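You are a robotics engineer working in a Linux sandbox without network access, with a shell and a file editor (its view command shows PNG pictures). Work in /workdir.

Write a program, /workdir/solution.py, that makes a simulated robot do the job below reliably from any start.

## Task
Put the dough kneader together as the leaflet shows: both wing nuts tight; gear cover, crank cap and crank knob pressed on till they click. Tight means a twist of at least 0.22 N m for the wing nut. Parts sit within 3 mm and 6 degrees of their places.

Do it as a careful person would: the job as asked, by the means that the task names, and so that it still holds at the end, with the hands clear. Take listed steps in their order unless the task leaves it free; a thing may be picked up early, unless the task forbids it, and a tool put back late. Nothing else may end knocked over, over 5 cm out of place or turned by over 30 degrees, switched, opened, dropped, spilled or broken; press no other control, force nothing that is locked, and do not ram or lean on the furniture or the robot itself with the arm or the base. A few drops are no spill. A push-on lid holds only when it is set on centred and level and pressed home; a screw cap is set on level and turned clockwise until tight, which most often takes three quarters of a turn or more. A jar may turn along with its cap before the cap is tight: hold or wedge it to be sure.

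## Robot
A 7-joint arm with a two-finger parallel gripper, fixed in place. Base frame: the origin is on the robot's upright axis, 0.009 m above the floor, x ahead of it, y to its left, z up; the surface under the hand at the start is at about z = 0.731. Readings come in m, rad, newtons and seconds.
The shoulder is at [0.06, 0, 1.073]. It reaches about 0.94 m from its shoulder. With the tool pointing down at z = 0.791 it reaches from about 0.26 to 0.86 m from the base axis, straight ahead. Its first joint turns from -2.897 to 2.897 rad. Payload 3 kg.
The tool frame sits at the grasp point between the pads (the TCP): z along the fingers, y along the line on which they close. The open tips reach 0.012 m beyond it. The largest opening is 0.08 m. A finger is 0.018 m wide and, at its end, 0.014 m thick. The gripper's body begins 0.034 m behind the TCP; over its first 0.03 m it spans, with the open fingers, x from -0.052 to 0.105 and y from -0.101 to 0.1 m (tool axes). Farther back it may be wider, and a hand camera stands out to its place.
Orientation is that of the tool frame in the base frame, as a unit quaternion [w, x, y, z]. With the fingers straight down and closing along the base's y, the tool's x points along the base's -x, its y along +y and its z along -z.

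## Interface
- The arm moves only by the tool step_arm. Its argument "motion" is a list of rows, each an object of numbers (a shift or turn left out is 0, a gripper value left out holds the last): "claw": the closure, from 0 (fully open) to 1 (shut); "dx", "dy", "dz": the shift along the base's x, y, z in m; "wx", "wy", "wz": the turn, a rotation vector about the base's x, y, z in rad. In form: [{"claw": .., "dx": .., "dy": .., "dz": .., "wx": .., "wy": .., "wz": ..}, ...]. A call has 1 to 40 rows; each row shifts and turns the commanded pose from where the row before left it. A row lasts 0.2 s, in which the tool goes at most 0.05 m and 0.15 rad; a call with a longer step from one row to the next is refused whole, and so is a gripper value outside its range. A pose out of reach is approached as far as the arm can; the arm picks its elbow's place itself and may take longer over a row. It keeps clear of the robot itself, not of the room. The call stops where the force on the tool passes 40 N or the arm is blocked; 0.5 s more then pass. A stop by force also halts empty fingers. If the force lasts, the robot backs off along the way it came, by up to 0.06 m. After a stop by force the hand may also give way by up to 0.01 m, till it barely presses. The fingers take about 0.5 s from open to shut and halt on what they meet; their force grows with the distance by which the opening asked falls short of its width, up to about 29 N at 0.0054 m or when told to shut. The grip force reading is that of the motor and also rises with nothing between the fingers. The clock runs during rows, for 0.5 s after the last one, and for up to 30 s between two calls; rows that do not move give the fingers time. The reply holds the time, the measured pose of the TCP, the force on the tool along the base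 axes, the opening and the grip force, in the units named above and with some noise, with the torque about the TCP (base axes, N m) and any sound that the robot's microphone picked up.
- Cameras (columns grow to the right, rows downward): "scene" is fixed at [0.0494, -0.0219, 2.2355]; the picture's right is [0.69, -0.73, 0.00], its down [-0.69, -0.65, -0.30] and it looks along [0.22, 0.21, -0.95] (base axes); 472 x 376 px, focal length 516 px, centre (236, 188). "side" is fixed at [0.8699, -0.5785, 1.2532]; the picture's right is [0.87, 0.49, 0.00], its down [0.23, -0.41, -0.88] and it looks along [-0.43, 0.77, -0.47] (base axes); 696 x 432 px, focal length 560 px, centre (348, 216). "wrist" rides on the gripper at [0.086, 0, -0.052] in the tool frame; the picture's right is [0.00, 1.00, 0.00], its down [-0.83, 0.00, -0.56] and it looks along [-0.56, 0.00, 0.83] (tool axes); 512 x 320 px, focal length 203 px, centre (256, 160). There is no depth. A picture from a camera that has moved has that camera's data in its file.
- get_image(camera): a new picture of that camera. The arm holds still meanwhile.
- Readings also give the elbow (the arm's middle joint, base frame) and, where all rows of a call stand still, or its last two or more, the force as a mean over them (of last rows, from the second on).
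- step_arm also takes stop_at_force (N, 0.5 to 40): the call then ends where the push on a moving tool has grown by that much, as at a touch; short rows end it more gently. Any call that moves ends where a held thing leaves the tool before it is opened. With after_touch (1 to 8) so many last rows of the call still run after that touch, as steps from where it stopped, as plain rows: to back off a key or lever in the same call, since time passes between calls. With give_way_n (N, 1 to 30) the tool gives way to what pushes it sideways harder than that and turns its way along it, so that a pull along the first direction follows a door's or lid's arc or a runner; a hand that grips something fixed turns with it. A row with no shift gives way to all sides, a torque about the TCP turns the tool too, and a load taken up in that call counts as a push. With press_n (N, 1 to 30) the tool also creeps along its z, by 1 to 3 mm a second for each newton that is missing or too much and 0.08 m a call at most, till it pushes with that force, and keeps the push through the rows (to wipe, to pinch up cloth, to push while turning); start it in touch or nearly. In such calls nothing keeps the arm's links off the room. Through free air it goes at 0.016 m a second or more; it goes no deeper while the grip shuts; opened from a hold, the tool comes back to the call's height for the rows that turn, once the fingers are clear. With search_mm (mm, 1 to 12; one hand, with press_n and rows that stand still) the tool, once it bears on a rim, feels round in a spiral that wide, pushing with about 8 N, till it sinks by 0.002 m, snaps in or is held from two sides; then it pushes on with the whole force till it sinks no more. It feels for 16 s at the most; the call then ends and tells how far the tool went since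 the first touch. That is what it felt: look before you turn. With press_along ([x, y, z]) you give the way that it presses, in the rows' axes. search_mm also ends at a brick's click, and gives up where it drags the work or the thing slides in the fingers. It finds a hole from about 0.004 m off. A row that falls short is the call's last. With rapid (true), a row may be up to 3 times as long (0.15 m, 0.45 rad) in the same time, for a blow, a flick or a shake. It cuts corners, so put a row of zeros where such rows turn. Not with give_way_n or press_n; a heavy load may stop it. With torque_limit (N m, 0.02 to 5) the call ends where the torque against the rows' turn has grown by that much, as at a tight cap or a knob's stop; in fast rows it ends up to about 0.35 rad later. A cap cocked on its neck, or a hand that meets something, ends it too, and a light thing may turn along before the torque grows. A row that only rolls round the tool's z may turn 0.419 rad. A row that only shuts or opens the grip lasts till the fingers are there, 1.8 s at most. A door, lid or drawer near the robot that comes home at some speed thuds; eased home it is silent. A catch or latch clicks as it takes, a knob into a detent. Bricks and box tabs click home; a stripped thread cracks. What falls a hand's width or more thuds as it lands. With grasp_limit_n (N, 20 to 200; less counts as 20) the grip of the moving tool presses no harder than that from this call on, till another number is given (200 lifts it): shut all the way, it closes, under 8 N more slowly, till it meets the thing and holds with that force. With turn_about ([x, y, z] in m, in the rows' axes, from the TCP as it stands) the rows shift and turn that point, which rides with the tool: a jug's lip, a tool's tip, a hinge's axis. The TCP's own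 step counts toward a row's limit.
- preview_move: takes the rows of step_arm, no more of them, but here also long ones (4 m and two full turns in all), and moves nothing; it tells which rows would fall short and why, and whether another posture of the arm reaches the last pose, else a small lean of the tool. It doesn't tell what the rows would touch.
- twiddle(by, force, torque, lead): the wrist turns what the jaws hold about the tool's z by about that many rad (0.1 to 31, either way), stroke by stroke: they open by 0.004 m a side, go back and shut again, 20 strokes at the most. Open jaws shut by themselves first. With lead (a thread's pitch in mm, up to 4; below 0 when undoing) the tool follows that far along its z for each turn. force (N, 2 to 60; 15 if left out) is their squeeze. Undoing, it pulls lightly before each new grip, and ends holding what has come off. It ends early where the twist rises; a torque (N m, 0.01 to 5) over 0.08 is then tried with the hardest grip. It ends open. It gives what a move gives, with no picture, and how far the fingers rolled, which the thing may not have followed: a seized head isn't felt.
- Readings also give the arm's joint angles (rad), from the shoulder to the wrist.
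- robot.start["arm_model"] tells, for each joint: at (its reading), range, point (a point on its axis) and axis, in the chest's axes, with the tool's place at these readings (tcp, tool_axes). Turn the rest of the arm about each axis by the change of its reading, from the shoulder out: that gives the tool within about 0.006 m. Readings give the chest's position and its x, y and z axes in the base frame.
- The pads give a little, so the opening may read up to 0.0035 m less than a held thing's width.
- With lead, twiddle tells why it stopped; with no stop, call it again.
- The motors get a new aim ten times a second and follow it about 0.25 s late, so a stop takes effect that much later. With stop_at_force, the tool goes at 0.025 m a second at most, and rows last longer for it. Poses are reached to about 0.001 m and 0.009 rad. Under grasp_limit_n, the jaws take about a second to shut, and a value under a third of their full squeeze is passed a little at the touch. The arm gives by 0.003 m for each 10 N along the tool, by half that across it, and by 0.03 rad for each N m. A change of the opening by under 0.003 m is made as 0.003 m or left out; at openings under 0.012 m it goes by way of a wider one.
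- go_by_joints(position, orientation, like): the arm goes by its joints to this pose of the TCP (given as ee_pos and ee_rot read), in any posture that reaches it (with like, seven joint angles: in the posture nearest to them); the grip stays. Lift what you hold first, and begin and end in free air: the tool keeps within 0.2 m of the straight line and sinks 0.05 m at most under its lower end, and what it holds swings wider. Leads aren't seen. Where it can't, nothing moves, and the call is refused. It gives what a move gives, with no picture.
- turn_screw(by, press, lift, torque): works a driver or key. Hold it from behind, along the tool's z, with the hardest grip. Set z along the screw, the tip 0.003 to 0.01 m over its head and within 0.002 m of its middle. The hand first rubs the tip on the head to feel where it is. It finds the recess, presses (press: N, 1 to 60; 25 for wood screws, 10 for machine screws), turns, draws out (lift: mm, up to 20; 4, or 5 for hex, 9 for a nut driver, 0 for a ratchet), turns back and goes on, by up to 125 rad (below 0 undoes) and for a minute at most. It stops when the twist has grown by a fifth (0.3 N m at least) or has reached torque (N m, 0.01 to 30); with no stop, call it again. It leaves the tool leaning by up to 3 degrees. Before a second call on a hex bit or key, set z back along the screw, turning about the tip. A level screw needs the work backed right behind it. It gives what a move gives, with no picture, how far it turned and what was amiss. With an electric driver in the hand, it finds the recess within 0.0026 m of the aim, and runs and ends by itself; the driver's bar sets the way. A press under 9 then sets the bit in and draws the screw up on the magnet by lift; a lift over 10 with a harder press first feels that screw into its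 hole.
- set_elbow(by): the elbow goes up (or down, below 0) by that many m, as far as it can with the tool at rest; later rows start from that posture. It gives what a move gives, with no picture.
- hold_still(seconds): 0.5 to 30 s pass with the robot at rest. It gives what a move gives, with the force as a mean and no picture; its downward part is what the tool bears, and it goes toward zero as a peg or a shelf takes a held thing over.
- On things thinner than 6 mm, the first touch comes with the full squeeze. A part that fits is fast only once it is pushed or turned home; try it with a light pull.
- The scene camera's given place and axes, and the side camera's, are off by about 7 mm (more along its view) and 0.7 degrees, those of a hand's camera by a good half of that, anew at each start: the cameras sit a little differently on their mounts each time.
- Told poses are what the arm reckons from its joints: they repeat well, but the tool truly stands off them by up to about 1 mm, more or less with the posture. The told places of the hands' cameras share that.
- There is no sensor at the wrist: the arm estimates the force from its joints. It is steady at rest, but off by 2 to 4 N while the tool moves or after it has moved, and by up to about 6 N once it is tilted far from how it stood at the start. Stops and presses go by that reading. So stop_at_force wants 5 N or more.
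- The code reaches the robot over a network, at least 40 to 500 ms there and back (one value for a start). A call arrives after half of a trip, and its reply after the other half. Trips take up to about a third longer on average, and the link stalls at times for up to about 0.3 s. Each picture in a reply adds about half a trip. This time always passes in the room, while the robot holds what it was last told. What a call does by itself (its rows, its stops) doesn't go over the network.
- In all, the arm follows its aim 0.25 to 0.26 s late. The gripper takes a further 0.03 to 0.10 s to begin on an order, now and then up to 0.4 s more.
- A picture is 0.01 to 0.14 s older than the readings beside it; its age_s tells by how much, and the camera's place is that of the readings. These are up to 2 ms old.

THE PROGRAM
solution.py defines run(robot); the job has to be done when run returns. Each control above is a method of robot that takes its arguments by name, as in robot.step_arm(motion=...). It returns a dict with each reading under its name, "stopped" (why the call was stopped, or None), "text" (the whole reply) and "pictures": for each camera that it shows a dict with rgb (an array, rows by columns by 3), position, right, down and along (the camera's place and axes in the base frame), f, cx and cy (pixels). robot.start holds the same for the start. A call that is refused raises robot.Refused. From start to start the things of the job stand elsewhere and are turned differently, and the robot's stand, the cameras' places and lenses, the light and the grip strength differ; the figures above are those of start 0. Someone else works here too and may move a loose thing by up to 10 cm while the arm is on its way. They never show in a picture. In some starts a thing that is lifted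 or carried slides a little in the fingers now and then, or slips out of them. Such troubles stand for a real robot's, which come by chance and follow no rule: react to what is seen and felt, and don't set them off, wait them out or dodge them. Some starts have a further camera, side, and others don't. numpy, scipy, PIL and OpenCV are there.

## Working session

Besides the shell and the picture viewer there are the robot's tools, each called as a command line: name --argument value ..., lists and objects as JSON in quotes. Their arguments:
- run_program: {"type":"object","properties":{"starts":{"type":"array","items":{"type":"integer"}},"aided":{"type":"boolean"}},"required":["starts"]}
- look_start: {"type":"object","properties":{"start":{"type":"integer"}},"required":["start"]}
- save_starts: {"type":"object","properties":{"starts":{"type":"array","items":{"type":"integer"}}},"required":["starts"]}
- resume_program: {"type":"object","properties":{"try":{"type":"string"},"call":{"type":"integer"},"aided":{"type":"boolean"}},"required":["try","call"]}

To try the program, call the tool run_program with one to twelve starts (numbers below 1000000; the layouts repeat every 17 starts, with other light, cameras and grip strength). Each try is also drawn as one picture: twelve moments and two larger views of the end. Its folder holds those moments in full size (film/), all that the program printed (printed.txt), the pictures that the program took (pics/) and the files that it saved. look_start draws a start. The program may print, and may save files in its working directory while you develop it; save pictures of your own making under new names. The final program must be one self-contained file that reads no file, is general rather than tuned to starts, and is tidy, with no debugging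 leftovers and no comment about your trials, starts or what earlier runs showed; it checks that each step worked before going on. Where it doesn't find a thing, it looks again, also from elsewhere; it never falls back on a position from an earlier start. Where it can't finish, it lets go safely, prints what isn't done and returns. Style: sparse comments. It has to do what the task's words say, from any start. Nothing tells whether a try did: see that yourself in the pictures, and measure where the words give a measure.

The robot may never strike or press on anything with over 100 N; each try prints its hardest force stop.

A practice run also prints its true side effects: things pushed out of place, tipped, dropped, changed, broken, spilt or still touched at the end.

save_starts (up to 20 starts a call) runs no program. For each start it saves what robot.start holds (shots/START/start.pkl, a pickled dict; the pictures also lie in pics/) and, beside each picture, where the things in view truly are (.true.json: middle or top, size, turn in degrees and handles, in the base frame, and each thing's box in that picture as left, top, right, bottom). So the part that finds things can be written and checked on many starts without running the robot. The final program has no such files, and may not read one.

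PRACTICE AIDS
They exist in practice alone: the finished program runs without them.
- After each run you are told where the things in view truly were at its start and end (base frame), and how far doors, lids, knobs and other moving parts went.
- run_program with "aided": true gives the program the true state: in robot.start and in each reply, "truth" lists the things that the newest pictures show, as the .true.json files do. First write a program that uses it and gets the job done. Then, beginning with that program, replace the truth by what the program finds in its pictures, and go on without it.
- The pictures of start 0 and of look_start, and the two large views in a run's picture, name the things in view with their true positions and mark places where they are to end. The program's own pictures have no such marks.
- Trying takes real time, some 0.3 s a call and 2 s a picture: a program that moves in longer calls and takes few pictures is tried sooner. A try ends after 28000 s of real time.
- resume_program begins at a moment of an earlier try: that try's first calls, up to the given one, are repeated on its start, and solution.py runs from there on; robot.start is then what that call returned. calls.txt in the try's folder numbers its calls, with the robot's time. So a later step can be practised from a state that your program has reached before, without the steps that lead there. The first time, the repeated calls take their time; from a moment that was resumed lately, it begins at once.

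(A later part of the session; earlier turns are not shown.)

```bash
cd /workdir; ls; cat build.sh; wc -l src/*; cat src/f_arm.py src/g_bench.py
```

```text
__pycache__
bak
build.sh
dev
pics
runs
shots
solution.py
src
start0
tmp
#!/bin/bash
cd /workdir; if [ -n "$1" ]; then cat src/*.py dev/harness.py "$@" > solution.py; else cat src/*.py | grep -v '^ *log(' > solution.py; fi; python3 -m py_compile solution.py && wc -l solution.py
   129 src/a_base.py
   138 src/b_shapes.py
   151 src/c_parts.py
   176 src/d_vision.py
   252 src/e_find.py
   235 src/f_arm.py
   309 src/g_bench.py
   355 src/h_handle.py
   392 src/i_job.py
  2137 total


# ---------------------------------------------------------------- the arm

ROLLS = (-1.85, 3.45)
STROKE = (3.3, -1.65)
BODY = MM * np.array([((-25, -103, 34), (25, 103, 60)), ((-34, -104, 60), (34, 104, 125)),
                      ((25, -20, 41), (53, 20, 86)), ((-72, -8, 68), (-34, 8, 100)),
                      ((-96, -18, 47), (-70, 18, 85)), ((-109, -18, 56), (-96, 18, 85)),
                      ((-47, -91, 107), (47, 47, 150)), ((-55, -55, 150), (55, 55, 300))])
BODY_CORNERS = np.vstack([box_corners(*box) for box in BODY])
FOREARM = MM * np.array([(0, 0, 55), (0, 85, 48), (-50, 80, 45), (-100, 70, 45), (-150, 50, 50), (-200, 25, 55),
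                         (-270, 0, 60)])


class Trouble(Exception):
    """A step did not go as planned."""


class Lost(Trouble):
    """Trying again will not help."""


def roll_of(T):
    """The hand's yaw against the arm's bearing, on the side that the last joint can take."""
    return 0.785 + wrap(yaw_of(T) - bearing(T[:3, 3]) - 0.785)


def wrist_of(T):
    """About where the forearm ends."""
    flange = apply(T, UP * 0.207)
    ahead = unit(flange - SHOULDER)
    return flange - 0.088 * unit(ahead - T[:3, 2] * (ahead @ T[:3, 2]))


def overreach(T):
    """How much too far, or below 0 too near, the hand is."""
    distance = norm(wrist_of(T) - SHOULDER)
    return distance - np.clip(distance, 0.22, 0.7175)


def in_reach(T):
    return ROLLS[0] < roll_of(T) < ROLLS[1] and not overreach(T)


def reachable(T):
    """T, moved along the arm's bearing as far as need be."""
    for _ in range(8):
        excess = overreach(T)
        if not excess:
            break
        T = pose(-1.1 * excess * heading(bearing(T[:3, 3]))) @ T
    return T


def hand_boxes(opening):
    return np.r_[finger_boxes(opening), BODY]


def lowest(T, boxes):
    return T[2, 3] + (boxes * T[2, :3]).min(1).sum(1).min()


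def room(points, T, boxes):
    """The gap between the points and the boxes of a hand at T."""
    local = apply(inv(T), points[norm(points[:, :2] - T[:2, 3]) < 0.3])
    local = local[((local > boxes[:, 0].min(0) - 0.04) & (local < boxes[:, 1].max(0) + 0.04)).all(1)]
    gaps = np.maximum(boxes[:, None, 0] - local, local - boxes[:, None, 1])
    return (norm(np.maximum(gaps, 0)) + np.minimum(gaps.max(2), 0)).min(initial=0.04)


class Forearm:
    """About where the forearm is for a hand at T and an elbow on that side. It bulges along the wrist's hinge."""

    def __init__(self, T, elbow=SHOULDER + UP):
        flange, down = apply(T, UP * 0.207), -T[:3, 2]
        left, ahead = heading(bearing(flange) + np.pi / 2), unit(flange - SHOULDER)
        for _ in range(3):
            hinge = np.cross(ahead, down)
            self.bend = hinge @ left
            hinge = unit(hinge + left * max(0.1 - self.bend, 0))
            crook = unit(np.cross(down, hinge))
            wrist = flange - 0.088 * crook
            span, out = norm(wrist - SHOULDER), unit(wrist - SHOULDER)
            spread = 0.21 + np.arccos(np.clip((0.393 ** 2 + span ** 2 - 0.327 ** 2) / (2 * 0.393 * span), -1, 1))
            aside = unit(np.cross(out, np.cross(out, elbow - SHOULDER)))
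            ahead = unit(ahead / 2 + out * np.cos(spread) + aside * np.sin(spread))
        self.roll = 0.785 + wrap(-np.arctan2(crook @ T[:3, 1], crook @ T[:3, 0]) - 0.785)
        self.balls = wrist + FOREARM[:, :2] @ (ahead, hinge)

    def room(self, points, floor):
        high = points[points[:, 2] > self.balls[:, 2].min() - 0.08]
        gaps = norm(high[:, None] - self.balls).min(0, initial=1)
        return (np.minimum(gaps, self.balls[:, 2] - floor) - FOREARM[:, 2]).min()


def leeway(points, T, floor):
    """The forearm's room, to whichever side the arm lets its elbow hang."""
    left = heading(bearing(T[:3, 3]) + np.pi / 2)
    return min(Forearm(T, SHOULDER + UP + side * left).room(points, floor) for side in (-0.5, 0, 0.5))


def at_level(T, z):
    return shift(z=z - T[2, 3]) @ T


def straight(start, end, stride, turn=0.12):
    way, axis = end[:3, 3] - start[:3, 3], turn_of(inv(start) @ end)
    count = int(np.ceil(max(norm(way) / stride, norm(axis) / turn, 1)))
    return [pose(way * part) @ start @ pose(turn=axis * part) for part in np.arange(1, count + 1) / count]


def swing(start, end, stride, turn):
    """A path round the robot's upright axis."""
    a, b = (np.r_[radius(T[:3, 3]), bearing(T[:3, 3]), T[2, 3], bearing(T[:3, 3]) + roll_of(T), tilt_of(T)]
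            for T in (start, end))
    way = b - a
    count = int(np.ceil(max(norm(way[:3] * (1, max(a[0], b[0]), 1)) / stride, norm(way[3:]) / turn, 1)))
    return [standing(SHOULDER * (1, 1, 0) + c[0] * heading(c[1]) + UP * c[2], c[3], c[4:])
            for c in a + np.outer(np.arange(1, count + 1) / count, way)]


class Arm:
    """hand is where the hand is, aim where it was told to be."""

    def __init__(self, robot):
        self.robot, self.seat, self.casts = robot, np.eye(4), []
        self.loaded = self.clicked = self.popped = False
        self.read(robot.start)
        self.aim = self.hand

    def read(self, reply):
        self.text = reply.get("text", "")
        log(setattr(self, 'reply', reply)) if 0 else setattr(self, 'reply', reply)
        self.stopped = reply.get("stopped") or ("fell short" if "short by" in self.text else None)
        self.elbow, self.joints = vec(*reply["elbow"]), reply["joint angles"]
        self.hand = pose(reply["ee_pos"], Rotation.from_quat(np.roll(reply["ee_rot"], -1)).as_rotvec()) @ FLIP
        self.force, self.torque, self.width = vec(*reply["ft_force"]), vec(*reply["ft_torque"]), reply["grip_width"]
        self.clicked |= bool(re.search("heard:.*(snap|click)", self.text))
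        self.popped |= bool(re.search("heard:.*pop", self.text))

    def rows(self, path):
        """The rows for a path, in round numbers, and the pose at which they end."""
        rows, T = [], self.aim
        for goal in path:
            way, turn = np.round(goal[:3, 3] - T[:3, 3], 4), np.round(turn_of(goal @ inv(T)), 3)
            T = pose(T[:3, 3] + way, turn) @ pose(turn=turn_of(T))
            rows.append(dict(zip(("dx", "dy", "dz", "wx", "wy", "wz"), map(float, np.r_[way, turn]))))
        return rows, T

    def follow(self, path, opening=None, **options):
        """Runs along the poses; False if the arm stopped on the way."""
        scale = 3 if options.get("rapid") else 1
        path = [T for ends in zip([self.aim] + path, path) for T in straight(*ends, 0.049 * scale, 0.147 * scale)]
        for first in range(0, len(path), 40):
            leg = [self.aim] + path[first:first + 40]
            rows, self.aim = self.rows(leg[1:])
            if opening is not None:
                rows[0]["claw"] = float(np.clip(1 - opening / 0.08, 0, 1))
            self.read(self.robot.step_arm(motion=rows, **options))
            if self.stopped and "line" not in self.stopped:
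                self.aim = self.hand
            elif self.stopped or "press_n" in options:
                z = self.hand[2, 3] - max(self.force[2], 0) * 0.3 * MM
                if self.stopped:
                    self.aim = min(leg, key=lambda T: norm((T - at_level(self.hand, z))[:3, 3]))
                self.aim = at_level(self.aim, z)
            if not alike(self.aim, self.hand, 6 * MM, 0.04):
                self.aim = self.hand
            if self.loaded and self.width < 1 * MM:
                self.loaded = False
                raise Trouble("the part slipped out of the fingers")
            if self.stopped:
                return False
        return True

    def trust(self, share):
        """In free air, takes part of the hand's miss as an error of the aim."""
        miss = inv(self.aim) @ self.hand
        self.aim = self.aim @ pose(share * miss[:3, 3], share * turn_of(miss))

    def line(self, T, stride=0.012, **options):
        return self.follow(straight(self.aim, T, stride) + [T], **options)

    def rise(self, height, stride=0.012, **options):
        return self.line(shift(z=height) @ self.aim, stride, **options)

    def withdraw(self, distance):
        """Backs away along the fingers."""
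        T = reachable(self.aim @ shift(z=distance))
        return any(self.line(T, stride * MM) for stride in (8, 3, 3))

    def settle(self, T, points=np.zeros((1, 3)), tolerance=0.3 * MM):
        """Brings the hand to T so that these points of it are closely in place."""
        for _ in range(5):
            if not self.follow(straight(self.aim, shift(z=2 * MM) @ T, 4 * MM) + [T] * 3, stop_at_force=12):
                return False
            self.trust(0.6)
            if norm((apply(self.hand, points) - apply(T, points))[:, :2]).max() < tolerance:
                break
        return True

    def jaws(self, opening, **options):
        self.follow([self.aim], opening, **options)

    def press(self, force, rows=6):
        self.follow([self.aim] * rows, press_n=force, press_along=[0, 0, -1])

    def ease(self):
        if self.force[2] > 14:
            self.press(5)

    def raise_elbow(self):
        aside = (self.elbow - SHOULDER) @ heading(bearing(wrist_of(self.hand)) + np.pi / 2)
        if abs(aside) > 0.04:
            self.read(self.robot.set_elbow(by=0.3))
            self.aim = self.hand

    def sweep(self, T, **options):
        """Goes to T by the joints; the hand has to be in free air."""
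        orientation = np.roll(Rotation.from_rotvec(turn_of(T @ FLIP)).as_quat(), 1)
        with contextlib.suppress(self.robot.Refused):
            self.read(self.robot.go_by_joints(position=T[:3, 3].tolist(), orientation=orientation.tolist(), **options))
            self.aim = self.hand

    def untwist(self):
        """Turns the upper arm back to the middle of its range."""
        self.sweep(self.hand, like=[float(bearing(self.hand[:3, 3])), 0, 0, *self.joints[3:]])

    def look(self):
        view = View(self.robot.get_image(camera="wrist")["pictures"]["wrist"], self.seat, self.width)
        if self.width > 0.075 or not self.casts:
            self.casts.append(cast_of(view))
        self.hand, view.cast = view.hand, np.median(self.casts[-30:], 0)
        return view


# ---------------------------------------------------------------- finding the things

SURE, LIKELY = 0.88, 0.72
SURVEY = ((0, .1), (-.2, .12), (-.42, .1), (-.48, -.1), (-.3, -.16), (-.12, -.16), (.06, -.16), (.24, -.16),
          (.45, -.15), (.52, .04), (.32, 0), (.16, .02), (.22, .27), (.42, .25))


class Thing:
    def __init__(self, kind):
        self.kind, self.T, self.merit = kind, None, 0
        self.fitted = self.fallen = False
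        self.leads, self.not_at, self.misses, self.set_downs = [], [], [], 0

    @property
    def middle(self):
        return apply(self.T, self.kind.middle)

    @property
    def cloud(self):
        return apply(self.T, self.kind.shape.cloud)

    @property
    def top(self):
        return vec(*self.middle[:2], self.cloud[:, 2].max())


def overview(place, height=0.3):
    r = radius(place)
    out = r - np.clip(r - 0.05, 0.25, 0.61)
    return viewing(place, bearing(place), np.arctan2(out, height) - 0.597, np.hypot(out, height))


def thinned(points):
    points = points[np.argsort(-points[:, 2])]
    cells = np.floor(points / (3 * MM, 3 * MM, 8 * MM)) @ (1e7, 1e3, 1)
    return points[np.unique(cells, return_index=True)[1]]


class Bench:
    """Knows where the things are and moves the hand between them."""

    def __init__(self, robot):
        self.arm = Arm(robot)
        self.things = [Thing(kind) for kind in KINDS.values()
                       for _ in range(2 if kind.name in ("sleeve", "nut", "washer") else 1)]
        self.base, self.held = self.things[0], None
        self.hold = self.pinch = np.eye(4)
        self.felt, self.props, self.doubted = np.zeros((0, 3)), [], np.zeros(3)
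        self.table = self.stations = self.ground = None

    def part(self, name, fitted=True):
        return next((thing for thing in self.things
                     if thing.kind.name == name and (thing.fitted == fitted or thing is self.base)), None)

    def lying(self, *but):
        return [thing for thing in self.things if thing.T is not None and thing is not self.held and thing not in but]

    def obstacles(self, *but):
        clouds = [thing.cloud for thing in self.lying(*but)]
        return thinned(np.vstack([self.felt, self.ground.fence] + self.props + clouds))

    def skyline(self):
        return max(thing.top[2] for thing in self.lying())

    def seeing(self, views, *things):
        """The views, told what may hide these things in them."""
        for view in views:
            view.covers = [(other.kind.shape, other.T) for other in self.lying(*things)]
            if self.held and self.held not in things:
                view.covers.append((self.held.kind.shape, view.hand @ self.hold))
        return views

    def bulk(self, opening=None):
        """Boxes round the hand and what it holds."""
        boxes = np.r_[hand_boxes(self.arm.width), finger_boxes(opening or self.arm.width)]
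        if self.held:
            load = apply(self.hold, self.held.kind.shape.cloud)
            boxes = np.r_[boxes, [(load.min(0), load.max(0))]]
        return boxes

    def mind_forearm(self, points, T):
        """Makes sure that the forearm will be clear when the hand goes on to T."""
        if T[2, 2] < 0.9 or Forearm(T, self.arm.elbow).room(points, self.table) < 0.015:
            self.arm.raise_elbow()
        log('   forearm %.0f' % (1000 * Forearm(T, self.arm.elbow).room(points, self.table))) if Forearm(T, self.arm.elbow).room(points, self.table) < 0.03 else 0
        if Forearm(T, self.arm.elbow).room(points, self.table) < 4 * MM:
            raise Trouble("the forearm has no room")

    def travel(self, T, opening=None, detour=True):
        """Goes up as far as need be, across and down to T; by touch where the way down is tight."""
        arm, points, boxes = self.arm, self.obstacles(), self.bulk(opening)

        def clear(hand, margin=4 * MM):
            return (room(points, hand, boxes) > margin and lowest(hand, BODY) > self.table + 0.06
                    and min(room(points, hand, BODY), leeway(points, hand, self.table + 0.04)) > 0.015)

        far = norm((T - arm.aim)[:2, 3]) > 0.12
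        floor = 0.02 + (self.skyline() if far else self.table)
        for top in max(arm.aim[2, 3], T[2, 3]) + np.arange(0, 0.4, 0.01):
            ends = reachable(at_level(arm.aim, top)), reachable(at_level(T, top))
            if (min(lowest(end, boxes) for end in ends) > floor
                    and all(clear(hand, 0.015) for hand in swing(*ends, 0.025, 0.2))):
                break
        stride, turn = (0.035, 0.13) if self.held else (0.06, 0.3)
        low = [ends[1], *itertools.takewhile(clear, straight(ends[1], T, 0.01))][-1]
        near = reachable(at_level(T, min(top, low[2, 3] + 0.04)))
        path = straight(arm.aim, ends[0], 0.03) + [ends[0]] + swing(*ends, stride, turn) + [ends[1]]
        path += straight(ends[1], near, 0.025) + straight(near, low, 0.01) + [low] * 2
        done = arm.follow(list(map(reachable, path)), opening, rapid=not self.held)
        if not done and detour and "robot's body" in arm.text:
            return self.go_round(T, opening)
        if done:
            self.mind_forearm(points, T)
        if done and not alike(low, T, 1 * MM, 0.01):
            log('   tight', show(inv(T) @ low))
            done = arm.line(T, 4 * MM, stop_at_force=12)
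        log('   travel stopped', extra(arm), show(inv(T) @ arm.hand), arm.joints) if not done else 0
        if not done and not alike(arm.hand, T, 0.01, 0.05):
            raise Trouble("the arm was stopped on its way")
        arm.trust(0.3)

    def go_aloft(self):
        """Takes the hand to where the arm can change its posture."""
        way, level = bearing(self.base.middle), self.table + 0.31 - lowest(np.eye(4), self.bulk())
        self.travel(at_level(standing(SHOULDER + 0.59 * heading(way), way), level), detour=False)

    def go_round(self, T, opening):
        """Where the robot's own stand is in the way, comes in from above in another posture."""
        log('   go round', extra(self.arm), self.arm.joints)
        self.go_aloft()
        self.arm.sweep(reachable(at_level(T, self.arm.aim[2, 3])))
        log('   went round', extra(self.arm), self.arm.joints)
        self.travel(T, opening, detour=False)

    def look_from(self, T):
        """A picture from well above the things."""
        self.arm.follow(swing(self.arm.aim, T, 0.08, 0.33) + [T] * 3, 0.08, rapid=True)
        self.arm.raise_elbow()
        return self.arm.look()

    def circle(self, place):
        """Close pictures from three sides of a place."""
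        arm, points, views = self.arm, self.obstacles(), []
        if abs(arm.joints[2]) > 1.6 and not self.held:
            self.go_aloft()
            log('  untwist', arm.joints)
            arm.untwist()
            log('  untwisted', arm.joints, extra(arm))
        opening = None if self.held else 0.08
        rolls = (-1.2, 0, 1.2) if radius(place) > 0.81 else (-1.3, 0.8, 2.9)
        for roll in rolls[::1 if roll_of(arm.aim) < rolls[1] else -1]:
            for rise in np.arange(0.04, 0.3, 0.01):
                hand = reachable(standing(place + UP * rise, bearing(place) + roll))
                if (room(points, hand, self.bulk(opening)) > 0.02 and hand[2, 3] > self.table + 0.07
                        and leeway(points, hand, self.table) > 0.02):
                    break
            self.travel(hand, opening)
            views.append(arm.look())
        arm.raise_elbow()
        return views

    def plausible(self, thing, T, merit):
        """Whether the thing can lie at T: on something, and not where another thing shows better."""
        cloud, middle = apply(T, thing.kind.shape.cloud[::3]), apply(T, thing.kind.middle)
        for other in self.lying(thing):
            buried = other.kind.shape.hides(apply(inv(other.T), cloud + 2 * MM * UP), apply(inv(other.T), middle + UP))
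            solid = other is self.base or other.merit > SURE > merit and other.kind.name not in ("bowl", "bridge")
            if buried.mean() > (0.1 if solid else 0.9):
                return False
        highest = 0.2 if thing.fallen and norm((middle - self.base.middle)[:2]) < 0.15 else 0.026
        return -8 * MM < cloud[:, 2].min() - self.table < highest and not self.ground.at(self.ground.foreign, middle)

    def places(self, thing, views, rest):
        """Where the thing's tint shows: on the table, the base or, after a fall, the bridge."""
        grids, bridge = [self.ground.grid], self.part("bridge")
        if thing.fallen:
            grids += [level_grid(self.base.T @ shift(z=z * MM), (-0.15, 0.15), (-half, half), Ground.CELL)
                      for z, half in [(DECK, 0.09)] + [(BRIDGE_TOP, 0.04)] * bool(bridge)]
        places, merits = map(np.concatenate, zip(*[likely_places(thing.kind, views, grid, rest) for grid in grids]))
        return [place for place in places[np.argsort(-merits)] if not self.ground.at(self.ground.foreign, place)
                and all(norm((place - other)[:2]) > 0.02 for other in thing.not_at)]

    def search(self, thing, views):
        """The poses in which the views may show the thing, with their merits, best first."""
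        kind, leads = thing.kind, []
        self.seeing(views, thing)
        for rests, tries in ((kind.rests[:1], 30), (kind.rests[1:], 5)):
            for place in self.places(thing, views, rests[0])[:tries] if rests else []:
                if leads and leads[0][1] > SURE:
                    break
                T, merit = max((identify(kind, place, views, rest) for rest in rests), key=second)
                if merit > 0.5 and self.plausible(thing, T, merit):
                    leads = sorted(leads + [(T, merit)], key=second, reverse=True)
        return leads[:3]

    def look_over(self, places):
        """Pictures from above of these places on the table."""
        height = max(0.3, self.skyline() - self.table + 0.15)
        self.arm.line(reachable(at_level(self.arm.aim, max(self.arm.aim[2, 3], self.table + height - 0.1))), 0.03)
        return [self.look_from(overview(place, height)) for place in places]

    def survey(self):
        """Finds the base, the seat of the camera and then all the parts."""
        arm, base = self.arm, self.base
        views = [View(picture, np.eye(4)) for name, picture in arm.robot.start["pictures"].items() if name != "wrist"]
        views.append(arm.look())
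        grid = level_grid(shift(z=0.74), (-0.3, 0.95), (-0.9, 0.9), 0.01)
        for place in likely_places(base.kind, views, grid)[0][:3]:
            views = [self.look_from(viewing(place, bearing(place) + roll, lean, 0.36))
                     for roll, lean in ((-1.5, -0.1), (0, -0.2), (1.5, -0.1), (3, -0.3))]
            place = [*likely_places(base.kind, views, grid)[0], place][0]
            base.T, base.merit = identify(base.kind, place, views, np.eye(4))
            log('base', show(base.T), base.merit)
            if base.merit > 0.5:
                break
        else:
            raise Trouble("the base is nowhere to be seen")
        facing = bearing(place) - np.pi / 2
        base.T = standing(base.T[:3, 3], facing + wrap(yaw_of(base.T) - facing, np.pi))
        self.table = base.T[2, 3]
        self.stations = apply(base.T, at_height(SURVEY, 0))
        self.take_stock(views + self.look_over(self.stations))
        for thing in self.things:
            if thing.merit < SURE:
                with contextlib.suppress(Trouble):
                    self.locate(thing)
        self.note_props()

    def note_props(self):
        """The pegs and bars on which parts stand stay behind on the boards."""
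        for thing in self.lying():
            if thing.kind.name in PROPS and thing.T[2, 3] > self.table + 5 * MM and thing.T[2, 2] > 0.98:
                yaw = yaw_of(thing.T if thing.kind.period else self.base.T)
                self.props.append(apply(standing(thing.T[:3, 3], yaw), PROPS[thing.kind.name].cloud))

    def take_stock(self, views):
        base = self.base
        base.T = calibrate(self.arm.seat, base.kind.shape, base.T, views)
        self.table, self.ground = base.T[2, 3], Ground(base.T)
        for thing in self.things[1:]:
            (thing.T, thing.merit), *thing.leads = self.search(thing, views) or [(None, 0)]
            log(thing.kind.name, thing.T is not None and show(inv(base.T) @ thing.T), '%.2f' % thing.merit)
            if thing.kind.name == "cover":
                self.ground.chart(self.seeing(views))

    def examine(self, thing, views):
        """The thing's pose and merit in close views of the place where it should be."""
        kind = thing.kind
        self.seeing(views, thing)
        T, merit = refine(kind, thing.T, views, 6)
        log('  closeup', kind.name, show(inv(thing.T) @ T), '%.2f' % merit)
        if merit < SURE or T[2, 2] < 0.99 or thing.fallen:
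            place = vec(*thing.middle[:2], max(self.table, thing.cloud[:, 2].min() - 8 * MM))
            tries = [(T, merit)] + [identify(kind, place, views, rest) for rest in kind.rests]
            best = max(tries, key=second)[1]
            enough = np.clip(0.8, best - 0.2, best)
            T, merit = max(tries, key=lambda found: (found[1] >= enough, evidence(kind, found[0], views)))
            log('  rescan', kind.name, show(inv(self.base.T) @ T), '%.2f' % merit, np.array([m for _, m in tries]))
        T = levelled(kind, T, views)
        return keyed(kind, T, views) if kind.name in HEXES else T, merit

    def confirm(self, thing):
        """How well close pictures show the thing about where it is thought to be."""
        for _ in range(2):
            T, merit = self.examine(thing, self.circle(thing.top))
            if merit < 0.55 or not self.plausible(thing, T, merit):
                break
            moved = norm(apply(T, thing.kind.middle) - thing.middle)
            self.move(thing, T)
            if moved < 0.015:
                return merit
        return 0

    def locate(self, thing):
        """Looks closely at a thing, and further and further round if it has gone.
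        A faint sighting counts for more the longer no better one turns up."""
        rounds = [self.stations + 0.02 * k * heading(2 * k) for k in (1, 2, 3)]
        leads, thing.leads, best = thing.leads, [], (None, 0)
        if thing.T is not None:
            leads = [(thing.T, thing.merit)] * bool(thing.merit) + leads
            rounds.insert(0, at_height(thing.middle[:2] + polygon(0.09, 4, bearing(thing.middle)), self.table))
        for searches, places in enumerate([None] + rounds):
            if searches:
                leads = self.search(thing, self.look_over(places))
                log('  searched', thing.kind.name, [(show(inv(self.base.T) @ T), '%.2f' % m) for T, m in leads])
            for T, _ in leads:
                self.move(thing, T)
                merit = self.confirm(thing)
                best = max(best, (thing.T, merit), key=second)
                if merit > LIKELY:
                    break
                thing.not_at += [thing.middle] * (searches > 1)
            if best[1] > LIKELY - 0.04 * searches:
                thing.merit = best[1]
                return self.move(thing, best[0])
        thing.not_at = []
        raise Lost(f"the {thing.kind.name} is nowhere to be seen")

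    def move(self, thing, T):
        """Notes a new pose; what is fitted moves with the base."""
        if thing is self.base:
            T = standing(T[:3, 3], yaw_of(thing.T) + wrap(yaw_of(T) - yaw_of(thing.T), np.pi))
            self.table = T[2, 3]
            for part in self.things:
                if part.fitted:
                    part.T = T @ inv(thing.T) @ part.T
        thing.T = T
```

```bash
cd /workdir; cat src/h_handle.py
```

```text
# ---------------------------------------------------------------- taking and leaving things

class Grip:
    """A place to pinch (mm). The pads meet the part at z, with the grasp point further back;
    the tips have to stay above the height ledge."""

    def __init__(self, z, back, width, count=24, phase=0.0, x=0, r=0, y=0, slope=0.0, ledge=-99, cost=0):
        self.back, self.width, self.ledge, self.cost = back * MM, width * MM, ledge * MM, cost
        self.frames = [shift(x * MM) @ spin(phase + k * TURN / count) @ pose(vec(r, y, z) * MM, (slope, 0, 0))
                       for k in range(count)]
        if abs(slope) > 1:
            self.frames += [frame @ spin(np.pi) for frame in self.frames]


GRIPS = dict(
    bowl=[Grip(81, 4, 4, y=-80, slope=0.17), Grip(81, 4, 4, y=80, slope=-0.17)],
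    shaft=[Grip(114, 4, 10, 6, np.pi / 6), Grip(55, 7, 10, 6, np.pi / 6, cost=8), Grip(16, 6, 22, cost=12)],
    blade=[Grip(43, 6, 22), Grip(12, 6, 4, 3, r=26, cost=12), Grip(12, 6, 4, 3, np.pi, r=-26, cost=12)],
    sleeve=[Grip(94, 4, 20), Grip(55, 6, 20, cost=8), Grip(15, 6, 20, cost=12)],
    bridge=[Grip(4, 4, 58, 2), Grip(4, 8, 58, 2, cost=1)], washer=[Grip(0.8, 6.2, 16)],
    bush=[Grip(12.5, 8.5, 26), Grip(8, 6, 16, slope=np.pi / 2, cost=4)],
    nut=[Grip(6, 8, 16, 2), Grip(7.5, 7, 15, slope=np.pi / 2, cost=12)]
    + [Grip(14, 6, 35.5, 2, np.pi / 2 + skew, cost=1 + 12 * abs(skew)) for skew in (0, -0.33, 0.33)],
    gear=[Grip(14, 7.5, 22, ledge=8), Grip(5, 8, 48, cost=8)],
    pinion=[Grip(28, 5, 15), Grip(31, 8, 15, cost=1), Grip(43, 7, 10, 6, np.pi / 6, cost=3), Grip(53, 8, 7, cost=12),
            Grip(12, 6, 24, cost=8), Grip(28.5, 7, 57, slope=np.pi / 2, cost=8)],
    cover=[Grip(z, 6, 58, 2, x=x, cost=abs(x - 10) / 10 + (22 - z) / 5) for x in (-18, 10, 40) for z in (22, 8)]
    + [Grip(15.7, 3, 31.5, 2, x=10, y=-24 * side, slope=side * np.pi / 2, cost=3) for side in (-1, 1)],
    dripper=[Grip(38, 8.5, 35), Grip(27, 6, 35, cost=4)], rod=[Grip(75, 8, 18), Grip(45, 8, 8, cost=8)],
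    knob=[Grip(23, 4, 26), Grip(17, 6, 34, slope=np.pi / 2, cost=4)],
    crank=[Grip(7, 7.5, 22, 2), Grip(5, 8.5, 14, 2, x=36, cost=2), Grip(4, 5, 8, 2, x=36, slope=np.pi / 2, cost=3)],
    cap=[Grip(5.5, 8.5, 18), Grip(6, 7, 12, slope=np.pi / 2, cost=4)])
LEANS = np.radians((-45, -40, -35, -30, -22, -15, -8, 0, 8, 15, 22, 30, 35, 40, 45))
TILTS = Rotation.from_rotvec([(x, y, 0) for x in np.arange(-1, 1.01, 0.1) for y in np.arange(-1.25, 1.26, 0.05)
                              if np.hypot(x, y) < 1.26]).as_matrix()
FLATTEST = 0.3
MAKESHIFTS = [(-0.4, 0), (-0.2, 0), (0.2, 0), (0.4, 0), (0, -5 * MM), (0, 5 * MM)]
TIPPY = dict(shaft=12, sleeve=12, dripper=35, rod=35, washer=20, bridge=8)
BLOCKED = 100


def barred(strain):
    return strain if strain < BLOCKED else np.inf


class Grasp:
    """A hand at a thing, where the thing will then be in the hand, and how far up the pads it will reach."""

    def __init__(self, hand, hold, width, bite, cost):
        self.hand, self.hold, self.width, self.bite = hand, hold, width, bite
        self.cost = cost + 20 * ramp(bite, 4 * MM, -1 * MM)
        self.opening = min(width + 0.014, 0.08)


def hands_at(grip, T):
    """Hands whose pads lie flat on the grip's faces, with a cost for leaning."""
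    for at in (T @ frame for frame in grip.frames):
        upright = T[2, 2] > 0.9
        if abs(at[2, 1]) > 0.6:
            continue
        if not upright:
            at = at @ pose(turn=(0, np.arctan2(at[2, 0], at[2, 2]), 0))
        for lean in LEANS:
            cost = 6 * abs(lean) + bool(lean) if upright else 20 * at[2, 1] ** 2
            yield at @ pose(turn=(0, -lean, 0)), grip.cost + cost


def off_floor(hand, tips, floor):
    """The hand, moved so that its tips clear the floor, and how far it had to go up."""
    lack = max(floor - lowest(hand, tips), 0)
    if abs(hand[2, 0]) > 0.2:
        hand = hand @ shift(np.clip(lack / hand[2, 0], -5 * MM, 5 * MM))
    lack = max(floor - lowest(hand, tips), 0)
    return shift(z=lack) @ hand, lack


def bite_of(cloud, hand, width):
    x, y, z = apply(inv(hand), cloud).T
    touched = [(abs(x) < 9 * MM) & (abs(side * y - width / 2) < 2.5 * MM) for side in (-1, 1)]
    return 12 * MM + min(z[pad].max(initial=-1) for pad in touched)


def leaving_pose(thing, hold):
    """The best pose in which a hand can leave its load on the level z = 0, and how far from good it is."""
    kind, hands = thing.kind, np.r_[TILTS, [hold[:3, :3].T]]
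    hand_ups = hands[:, 2]
    ups = hand_ups @ hold[:3, :3]
    bottoms = (ups @ kind.shape.cloud.T).min(1)
    drops = np.zeros(len(hands))
    for boxes, gap in ((finger_boxes(0.04), 1 * MM), (BODY, 5 * MM)):
        low = (boxes * hand_ups[:, None, None]).min(2).sum(2).min(1)
        drops = np.maximum(drops, gap - low + hand_ups @ hold[:3, 3] + bottoms)
    rests = vec(*[norm(tilt_of(rest)) for rest in kind.rests[kind.name in ("dripper", "rod"):]])
    off = abs(np.arccos(ups[:, 2:].clip(-1, 1)) - rests) / np.where(rests, 0.7, min(kind.tipping, 0.7))
    costs = ((0.4 * off + 0.9 * off.clip(0, 1.1) ** 3 + (0.9 + 0.2 * thing.set_downs) * (rests - rests.min())).min(1)
             + (drops / 0.035) ** 2 + 0.2 * abs(hand_ups[:, 1]) + 9 * (hand_ups[:, 2] < FLATTEST))
    k = costs.argmin()
    T = pose(turn=Rotation.from_matrix(hands[k] @ hold[:3, :3]).as_rotvec())
    return pose((*-apply(T, kind.middle)[:2], drops[k] - bottoms[k])) @ T, costs[k]


class Handler(Bench):
    def strain(self, points, T, opening):
        """How awkward it is to bring the hand to T; BLOCKED or more if it can't be done."""
        if not in_reach(T) or T[2, 2] < FLATTEST:
            return 10 * BLOCKED
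        corners, above = apply(T, BODY_CORNERS), T @ shift(z=0.045)
        gap = (corners[:, 2] - self.ground.floor(corners)).min() - 1 * MM
        for hand in [T, T @ shift(z=0.02)] + [shift(z=z) @ above for z in (0, 0.04, 0.08)]:
            gap = min(gap, room(points, reachable(hand), hand_boxes(opening)))
            if gap < -1 * MM:
                return BLOCKED * (1 + ramp(gap, 0, -0.02))
        forearm, half = Forearm(T), opening / 2 + 0.015
        way_down = np.array([((-0.015, -half, 0), (0.015, half, 0.2))])
        gap = min(gap, forearm.room(points, self.table + 0.015) / 2 - 3 * MM,
                  room(points, standing(above[:3, 3], yaw_of(T)), way_down))
        kink = max(ramp(forearm.bend, 0.3, -0.05), ramp(abs(forearm.roll - 0.785), 2.55, 2.9))
        kink *= ramp(T[2, 2], 0.99, 0.92)
        return (BLOCKED * (ramp(gap, 3 * MM, -1 * MM) ** 3 + kink ** 2) + 3 * ramp(gap, 0.02, 0) ** 2
                + 12 * ramp(leeway(points, T, self.table), 0.02, -0.01) ** 2
                + 0.1 * (roll_of(T) - 0.5) ** 2 + 2 * abs(radius(T[:3, 3]) - 0.5))

    def grasps_of(self, thing, makeshifts):
        """A makeshift is a sideways tilt, which the thing follows as the fingers shut, and a step back."""
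        kind, T, cloud = thing.kind, thing.T, thing.cloud
        if not kind.period:
            T = T @ spin(np.arctan2(T[2, 1], T[2, 0]))
        bottom = cloud[:, 2].min()
        propped = kind.name in ("washer", "bridge") and 12 * MM < bottom - self.table < 24 * MM
        for grip in GRIPS[kind.name]:
            tips = finger_boxes(grip.width + 0.014)
            under = np.vstack([box_corners(*box) for box in tips[::3]])
            least = max(bottom - propped * 8 * MM, T[2, 3] + grip.ledge if T[2, 2] > 0.9 else 0, self.table)
            for at, cost in hands_at(grip, T):
                if propped and kind.name == "washer":
                    cost += 20 * abs(at[:3, 1] @ self.base.T[:3, 1])
                for twist, step in makeshifts:
                    tipping = at @ pose(turn=(np.clip(twist, -0.016 / grip.width, 0.016 / grip.width), 0, 0)) @ inv(at)
                    hand = tipping @ at @ shift(step, 0, grip.back)
                    floor = max(least, self.ground.floor(apply(hand, under)).max()) + 1 * MM
                    hand, raised = off_floor(hand, tips, floor)
                    square = inv(tipping) @ hand
                    if (raised < 0.0135 - grip.back and abs((inv(at) @ square)[0, 3]) < 8 * MM and in_reach(hand)
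                            and room(cloud, square, hand_boxes(grip.width + 5 * MM)) > 0):
                        bite = bite_of(cloud, hand, grip.width) if raised else 0.01
                        if bite > -1.5 * MM:
                            yield Grasp(hand, inv(square) @ thing.T, grip.width, bite,
                                        cost + (2 * raised + abs(step)) / MM + 40 * abs(twist))

    def choose_grasp(self, thing, goals, points):
        """The best grasp, and whether it can take the thing straight to one of the goals."""
        others, name, best = self.obstacles(thing), thing.kind.name, ((None, False), 3 * BLOCKED)

        @functools.cache
        def taking(grasp):
            if room(points, grasp.hand, finger_boxes(grasp.width)) < -1 * MM:
                return np.inf
            return barred(self.strain(points, grasp.hand, grasp.opening))

        def effort(plan):
            grasp, direct = plan
            if taking(grasp) == np.inf:
                return np.inf
            if not direct:
                return taking(grasp) + 20 * leaving_pose(thing, grasp.hold)[1]
            placing = cheapest(goals, lambda goal: self.strain(others, goal @ inv(grasp.hold), grasp.width + 0.008))
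            return taking(grasp) + barred(placing[1])

        for makeshifts in ([(0, 0)], MAKESHIFTS):
            plans = []
            for grasp in self.grasps_of(thing, makeshifts):
                cost = grasp.cost + 8 * sum(alike(grasp.hand, T, 0.01, 0.3) for T in thing.misses) ** 2
                plans.append(((grasp, False), cost + 10 + TIPPY.get(name, 0)))
                if grasp.hold[2, 2] > FLATTEST and (name != "nut" or grasp.hold[2, 2] > 0.999 and grasp.width < 0.02):
                    plans.append(((grasp, True), cost + 50 * (1 - grasp.hold[2, 2]) - 3))
            best = min(best, cheapest(plans, effort), key=second)
            if best[1] < 35:
                break
        log('  grasp', thing.kind.name, '%.1f' % best[1], (g := best[0][0]) and '%s cost %.1f roll %.2f lean %.0f w %.0f' % (show(g.hold), g.cost, roll_of(g.hand), np.degrees(norm(tilt_of(g.hand))), g.width * 1000), best[0][1])
        return best[0]

    def in_place(self, thing, view):
        """False if one picture shows that the thing is not where it should be."""
        kind = thing.kind
        T, edges = fit(kind.shape, thing.T, self.seeing([view], thing), (2, 2, 0.2, 0, 0, 1))
        log('  in place', thing.kind.name, show(inv(thing.T) @ T), '%.2f' % (edges / thing.kind.typical))
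        doubt = (3.5 if kind.name == "bowl" else 2) * MM
        return not edges or edges > 0.55 * kind.typical and alike(T, thing.T, doubt, 0.1)

    def take(self, thing, grasp):
        arm = self.arm
        depth = apply(grasp.hold, thing.kind.shape.cloud)[:, 2].max()
        above = reachable(grasp.hand @ shift(z=min(depth, 0.03) + 0.027))
        thing.misses.append(grasp.hand)
        self.travel(above, grasp.opening)
        self.mind_forearm(self.obstacles(), grasp.hand)
        if norm(thing.middle - self.doubted) > 2 * MM and not self.in_place(thing, arm.look()):
            self.doubted, thing.misses = thing.middle, []
            raise Trouble(f"the {thing.kind.name} has moved")
        arm.settle(grasp.hand, tolerance=0.5 * MM)
        if not alike(arm.hand, grasp.hand, 3 * MM, 0.05):
            log('  blocked', show(inv(grasp.hand) @ arm.hand), extra(arm))
            tips = np.outer((1, -1), (0, grasp.opening / 2 + 7 * MM, 0)) - 12 * MM * UP
            self.felt = np.r_[self.felt, apply(arm.hand, tips)]
            arm.line(above)
            raise Trouble("something is in the way of the fingers")
        if grasp.bite < 2 * MM:
            arm.press(5)
        elif arm.stopped:
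            arm.line(shift(z=0.5 * MM) @ arm.hand)
        arm.jaws(0)
        log('  closed', '%.1f' % (grasp.bite * 1000), arm.width, arm.force, show(inv(grasp.hand) @ arm.hand))
        if arm.width < max(grasp.width - 6 * MM, 1 * MM) or arm.width > grasp.width + 3 * MM:
            arm.jaws(grasp.opening)
            arm.line(above)
            raise Trouble("the fingers missed the part")
        self.held, self.felt, arm.loaded = thing, self.felt[:0], True
        thing.fallen, thing.misses, thing.not_at = False, [], []
        self.hold = self.pinch = pose((inv(arm.hand) @ grasp.hand)[:3, 3] * (1, 0, 1)) @ grasp.hold
        arm.follow([reachable(shift(z=z * MM) @ arm.aim) for z in (2, 5, 9, 14, 20, 29, 41, 55, 55)])
        self.track()

    def track(self):
        """Sees how the load sits in the hand now."""
        kind, (view,) = self.held.kind, self.seeing([self.arm.look()], self.held)
        slack = (0.3, 0.5, 4, 0.7, 2, 6 if kind.period or kind.name == "bowl" else 0)
        fine, coarse = (1.5, 1, 0.7, 0.7), (3, 2, 1, 0.7)
        starts = [(self.pinch, fine, 0.03), (self.pinch, np.geomspace(10, 0.7, 8), 0.02), (self.hold, fine, 0.01)]
        starts += [(shift(z=z * MM) @ self.hold, coarse, 0) for z in (-7, -3, 3)]
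        tries = [(*fit(kind.shape, view.hand @ hold, [view], slack, sigmas, view.hand), bonus)
                 for hold, sigmas, bonus in starts]
        T, edges, _ = max(tries, key=lambda found: found[1] + found[2])
        log('   track', show(inv(view.hand) @ T @ inv(self.pinch)), np.array([t[1] for t in tries]), self.arm.width)
        if edges > 0.45 * kind.typical:
            self.hold = inv(view.hand) @ T
        return view

    def let_go(self):
        arm, thing = self.arm, self.held
        arm.ease()
        depth = apply(self.hold, thing.kind.shape.cloud)[:, 2].max()
        thing.T, self.held, arm.loaded = arm.hand @ self.hold, None, False
        arm.follow([arm.hand] * 3, min(arm.width + 0.01, 0.08))
        arm.withdraw(min(depth, 0.03) + 0.03)

    def grounded(self, thing):
        """The thing's pose, lowered onto the table."""
        return shift(z=self.ground.floor(thing.middle) - thing.cloud[:, 2].min()) @ thing.T

    def free_spot(self, points):
        """A pose for the load on a bare part of the table, where it can be taken again."""
        kind, ground = self.held.kind, self.ground
        rest = leaving_pose(self.held, self.hold)[0]
        cloud, grip = apply(rest, kind.shape.cloud), GRIPS[kind.name][0]
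        span = norm(cloud[:, :2]).max() + 0.03 * ramp(rest[2, 2], 1, 0.9) + cloud[:, 2].min()
        mess = maximum_filter(cv2.GaussianBlur(ground.mess, (0, 0), 1), int(2 * (0.7 * span + 0.025) / ground.CELL))
        spots, mess = ground.grid[::8, ::8].reshape(-1, 3), mess[::8, ::8].ravel()
        spots = np.c_[spots[:, :2], ground.floor(spots)]
        gaps = cKDTree(points[:, :2]).query(spots[:, :2])[0] - span
        costs = (10 * mess + 20 * ramp(gaps, 0.08, 0.01) ** 2 + 2 * norm(spots - self.arm.hand[:3, 3])
                 + 8 * ramp(ground.at(ground.inland, spots), 0.18, 0.05)
                 + 100 * ramp(abs(norm(spots[:, :2] - SHOULDER[:2]) - 0.55), 0.22, 0.4))

        def effort(T):
            leaving = self.strain(points, T @ inv(self.hold), self.arm.width + 0.01)
            if leaving >= BLOCKED:
                return 3 * leaving
            spot = apply(T, kind.middle)
            spot[2] = ground.floor(spot)
            if rest[2, 2] < 0.7:
                hands = [leaning(spot + 0.02 * UP, np.arctan2(T[1, 2], T[0, 2]) + np.pi, 0.52)]
            else:
                hands = [standing(spot, yaw_of(T)) @ frame @ shift(z=grip.back)
                         for frame in grip.frames[::len(grip.frames) // 2]]
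            return leaving + min(BLOCKED / 2, *(self.strain(points, hand, 0.08) for hand in hands))

        T, _ = cheapest([(standing(spots[k], yaw) @ rest, costs[k])
                         for k in np.argsort(costs)[:250] for yaw in np.arange(12) * TURN / 12], effort)
        log('  spot', show(inv(self.base.T) @ T), '%.1f' % _, 'hand lean %.0f' % np.degrees(norm(tilt_of(T @ inv(self.hold)))))
        return T

    def put_down(self, points):
        thing, hand = self.held, self.free_spot(points) @ inv(self.hold)
        self.travel(reachable(shift(z=0.03) @ hand))
        self.arm.line(shift(z=-1 * MM) @ hand, 2 * MM, stop_at_force=7)
        self.let_go()
        thing.T, thing.fallen = self.grounded(thing), thing.T[2, 2] < 0.99
        thing.set_downs += 1

    def ways_out(self, thing, points):
        """The best shifts of a thing towards open ground, with their costs."""
        tree, cloud, floor, ways = cKDTree(points[:, :2]), thing.cloud, self.ground.floor, []
        for way in at_height(polygon(0.04, 16), 0):
            gaps = np.array([tree.query((cloud + part * way)[:, :2])[0] for part in (0.3, 0.6, 1)])
            cramped = (ramp(gaps.min(1), 0.1, 0) ** 3 + 3 * (gaps < 2.5 * MM).mean(1)).sum()
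            around = thing.middle + way + at_height(polygon(thing.kind.size + 0.02, 12), 0)
            uphill = np.mean(floor(around) > max(floor(cloud).max(), cloud[:, 2].min() + 4 * MM))
            again = sum(norm((thing.middle + way - T[:3, 3])[:2]) < 0.02 for T in thing.misses)
            brink = ramp(self.ground.at(self.ground.inland, thing.middle + way), 0.04, 0)
            ways.append((way, 20 * cramped + 60 * uphill + 20 * again + 100 * brink ** 2
                         + 250 * ramp(abs(radius(thing.middle + way) - 0.52), 0.22, 0.42)))
        ways.sort(key=second)
        return [(way, cost - ways[0][1]) for way, cost in ways[:6]]

    def drag(self, thing):
        """Draws a thing that can't be taken out of its corner, with the shut fingers on its top."""
        self.felt = self.felt[:0]
        arm, points, top, hands = self.arm, self.obstacles(thing), thing.top, []
        ways, rim = self.ways_out(thing, points), (min(thing.cloud, key=radius) - top) * (1, 1, 0)
        for share, yaw, lean, side in itertools.product((0, 0.25, 0.45), np.arange(24) * TURN / 24,
                                                        np.arange(-6, 9) / 7.5, np.arange(-2, 3) / 5):
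            edge = leaning(top + share * rim, yaw_of(self.base.T) + yaw, lean) @ pose(turn=(side, 0, 0))
            hand = edge @ shift(np.sign(lean) * 9 * MM, np.sign(side) * 12 * MM, 12 * MM)
            again = sum(alike(hand, T, 0.01, 0.3) for T in thing.misses)
            hands.append((hand, 10 * abs(lean) + 30 * abs(side) + 20 * share + 8 * again))

        def best_way(hand):
            start = barred(self.strain(points, hand, 0))
            return cheapest([(way, cost + start) for way, cost in ways],
                            lambda way: max(barred(self.strain(points, pose(way) @ hand, 0)) - start, 0))

        hand, _ = cheapest(hands, lambda hand: best_way(hand)[1])
        if hand is None:
            raise Trouble(f"the {thing.kind.name} can't be reached")
        way = best_way(hand)[0]
        log('  drag', show(inv(self.base.T) @ hand), way @ self.base.T[:3, :3] * 1000, '%.1f' % _, 'roll %.2f' % roll_of(hand), Forearm(pose(way) @ hand).room(points, 0))
        thing.misses.append(hand)
        self.travel(reachable(hand @ shift(z=0.045)), 0)
        over = shift(z=4 * MM) @ hand
        arm.follow(straight(arm.aim, over, 3 * MM) + straight(over, shift(z=-0.014) @ hand, 2 * MM), stop_at_force=7)
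        arm.line(pose(way) @ arm.aim, 2 * MM, press_n=7, press_along=[0, 0, -1])
        arm.rise(6 * MM)
        arm.withdraw(0.045)
        thing.T, thing.leads, thing.fallen = pose(0.8 * way) @ thing.T, [(thing.T, 1)], True

    def seize(self, thing, goals):
        """Takes the thing or else drags it; True if it is then held so that it can go to one of the goals."""
        grasp, direct = self.choose_grasp(thing, goals, self.obstacles(thing))
        if grasp:
            self.take(thing, grasp)
        else:
            self.drag(thing)
        return direct

    def fetch(self, thing, goals):
        """Takes the thing for one of the goals, setting it down on the way if need be."""
        for _ in range(5):
            self.locate(thing)
            if self.seize(thing, goals):
                return
            if self.held:
                self.put_down(self.obstacles())
        raise Trouble(f"the {thing.kind.name} can't be taken as it lies")
```

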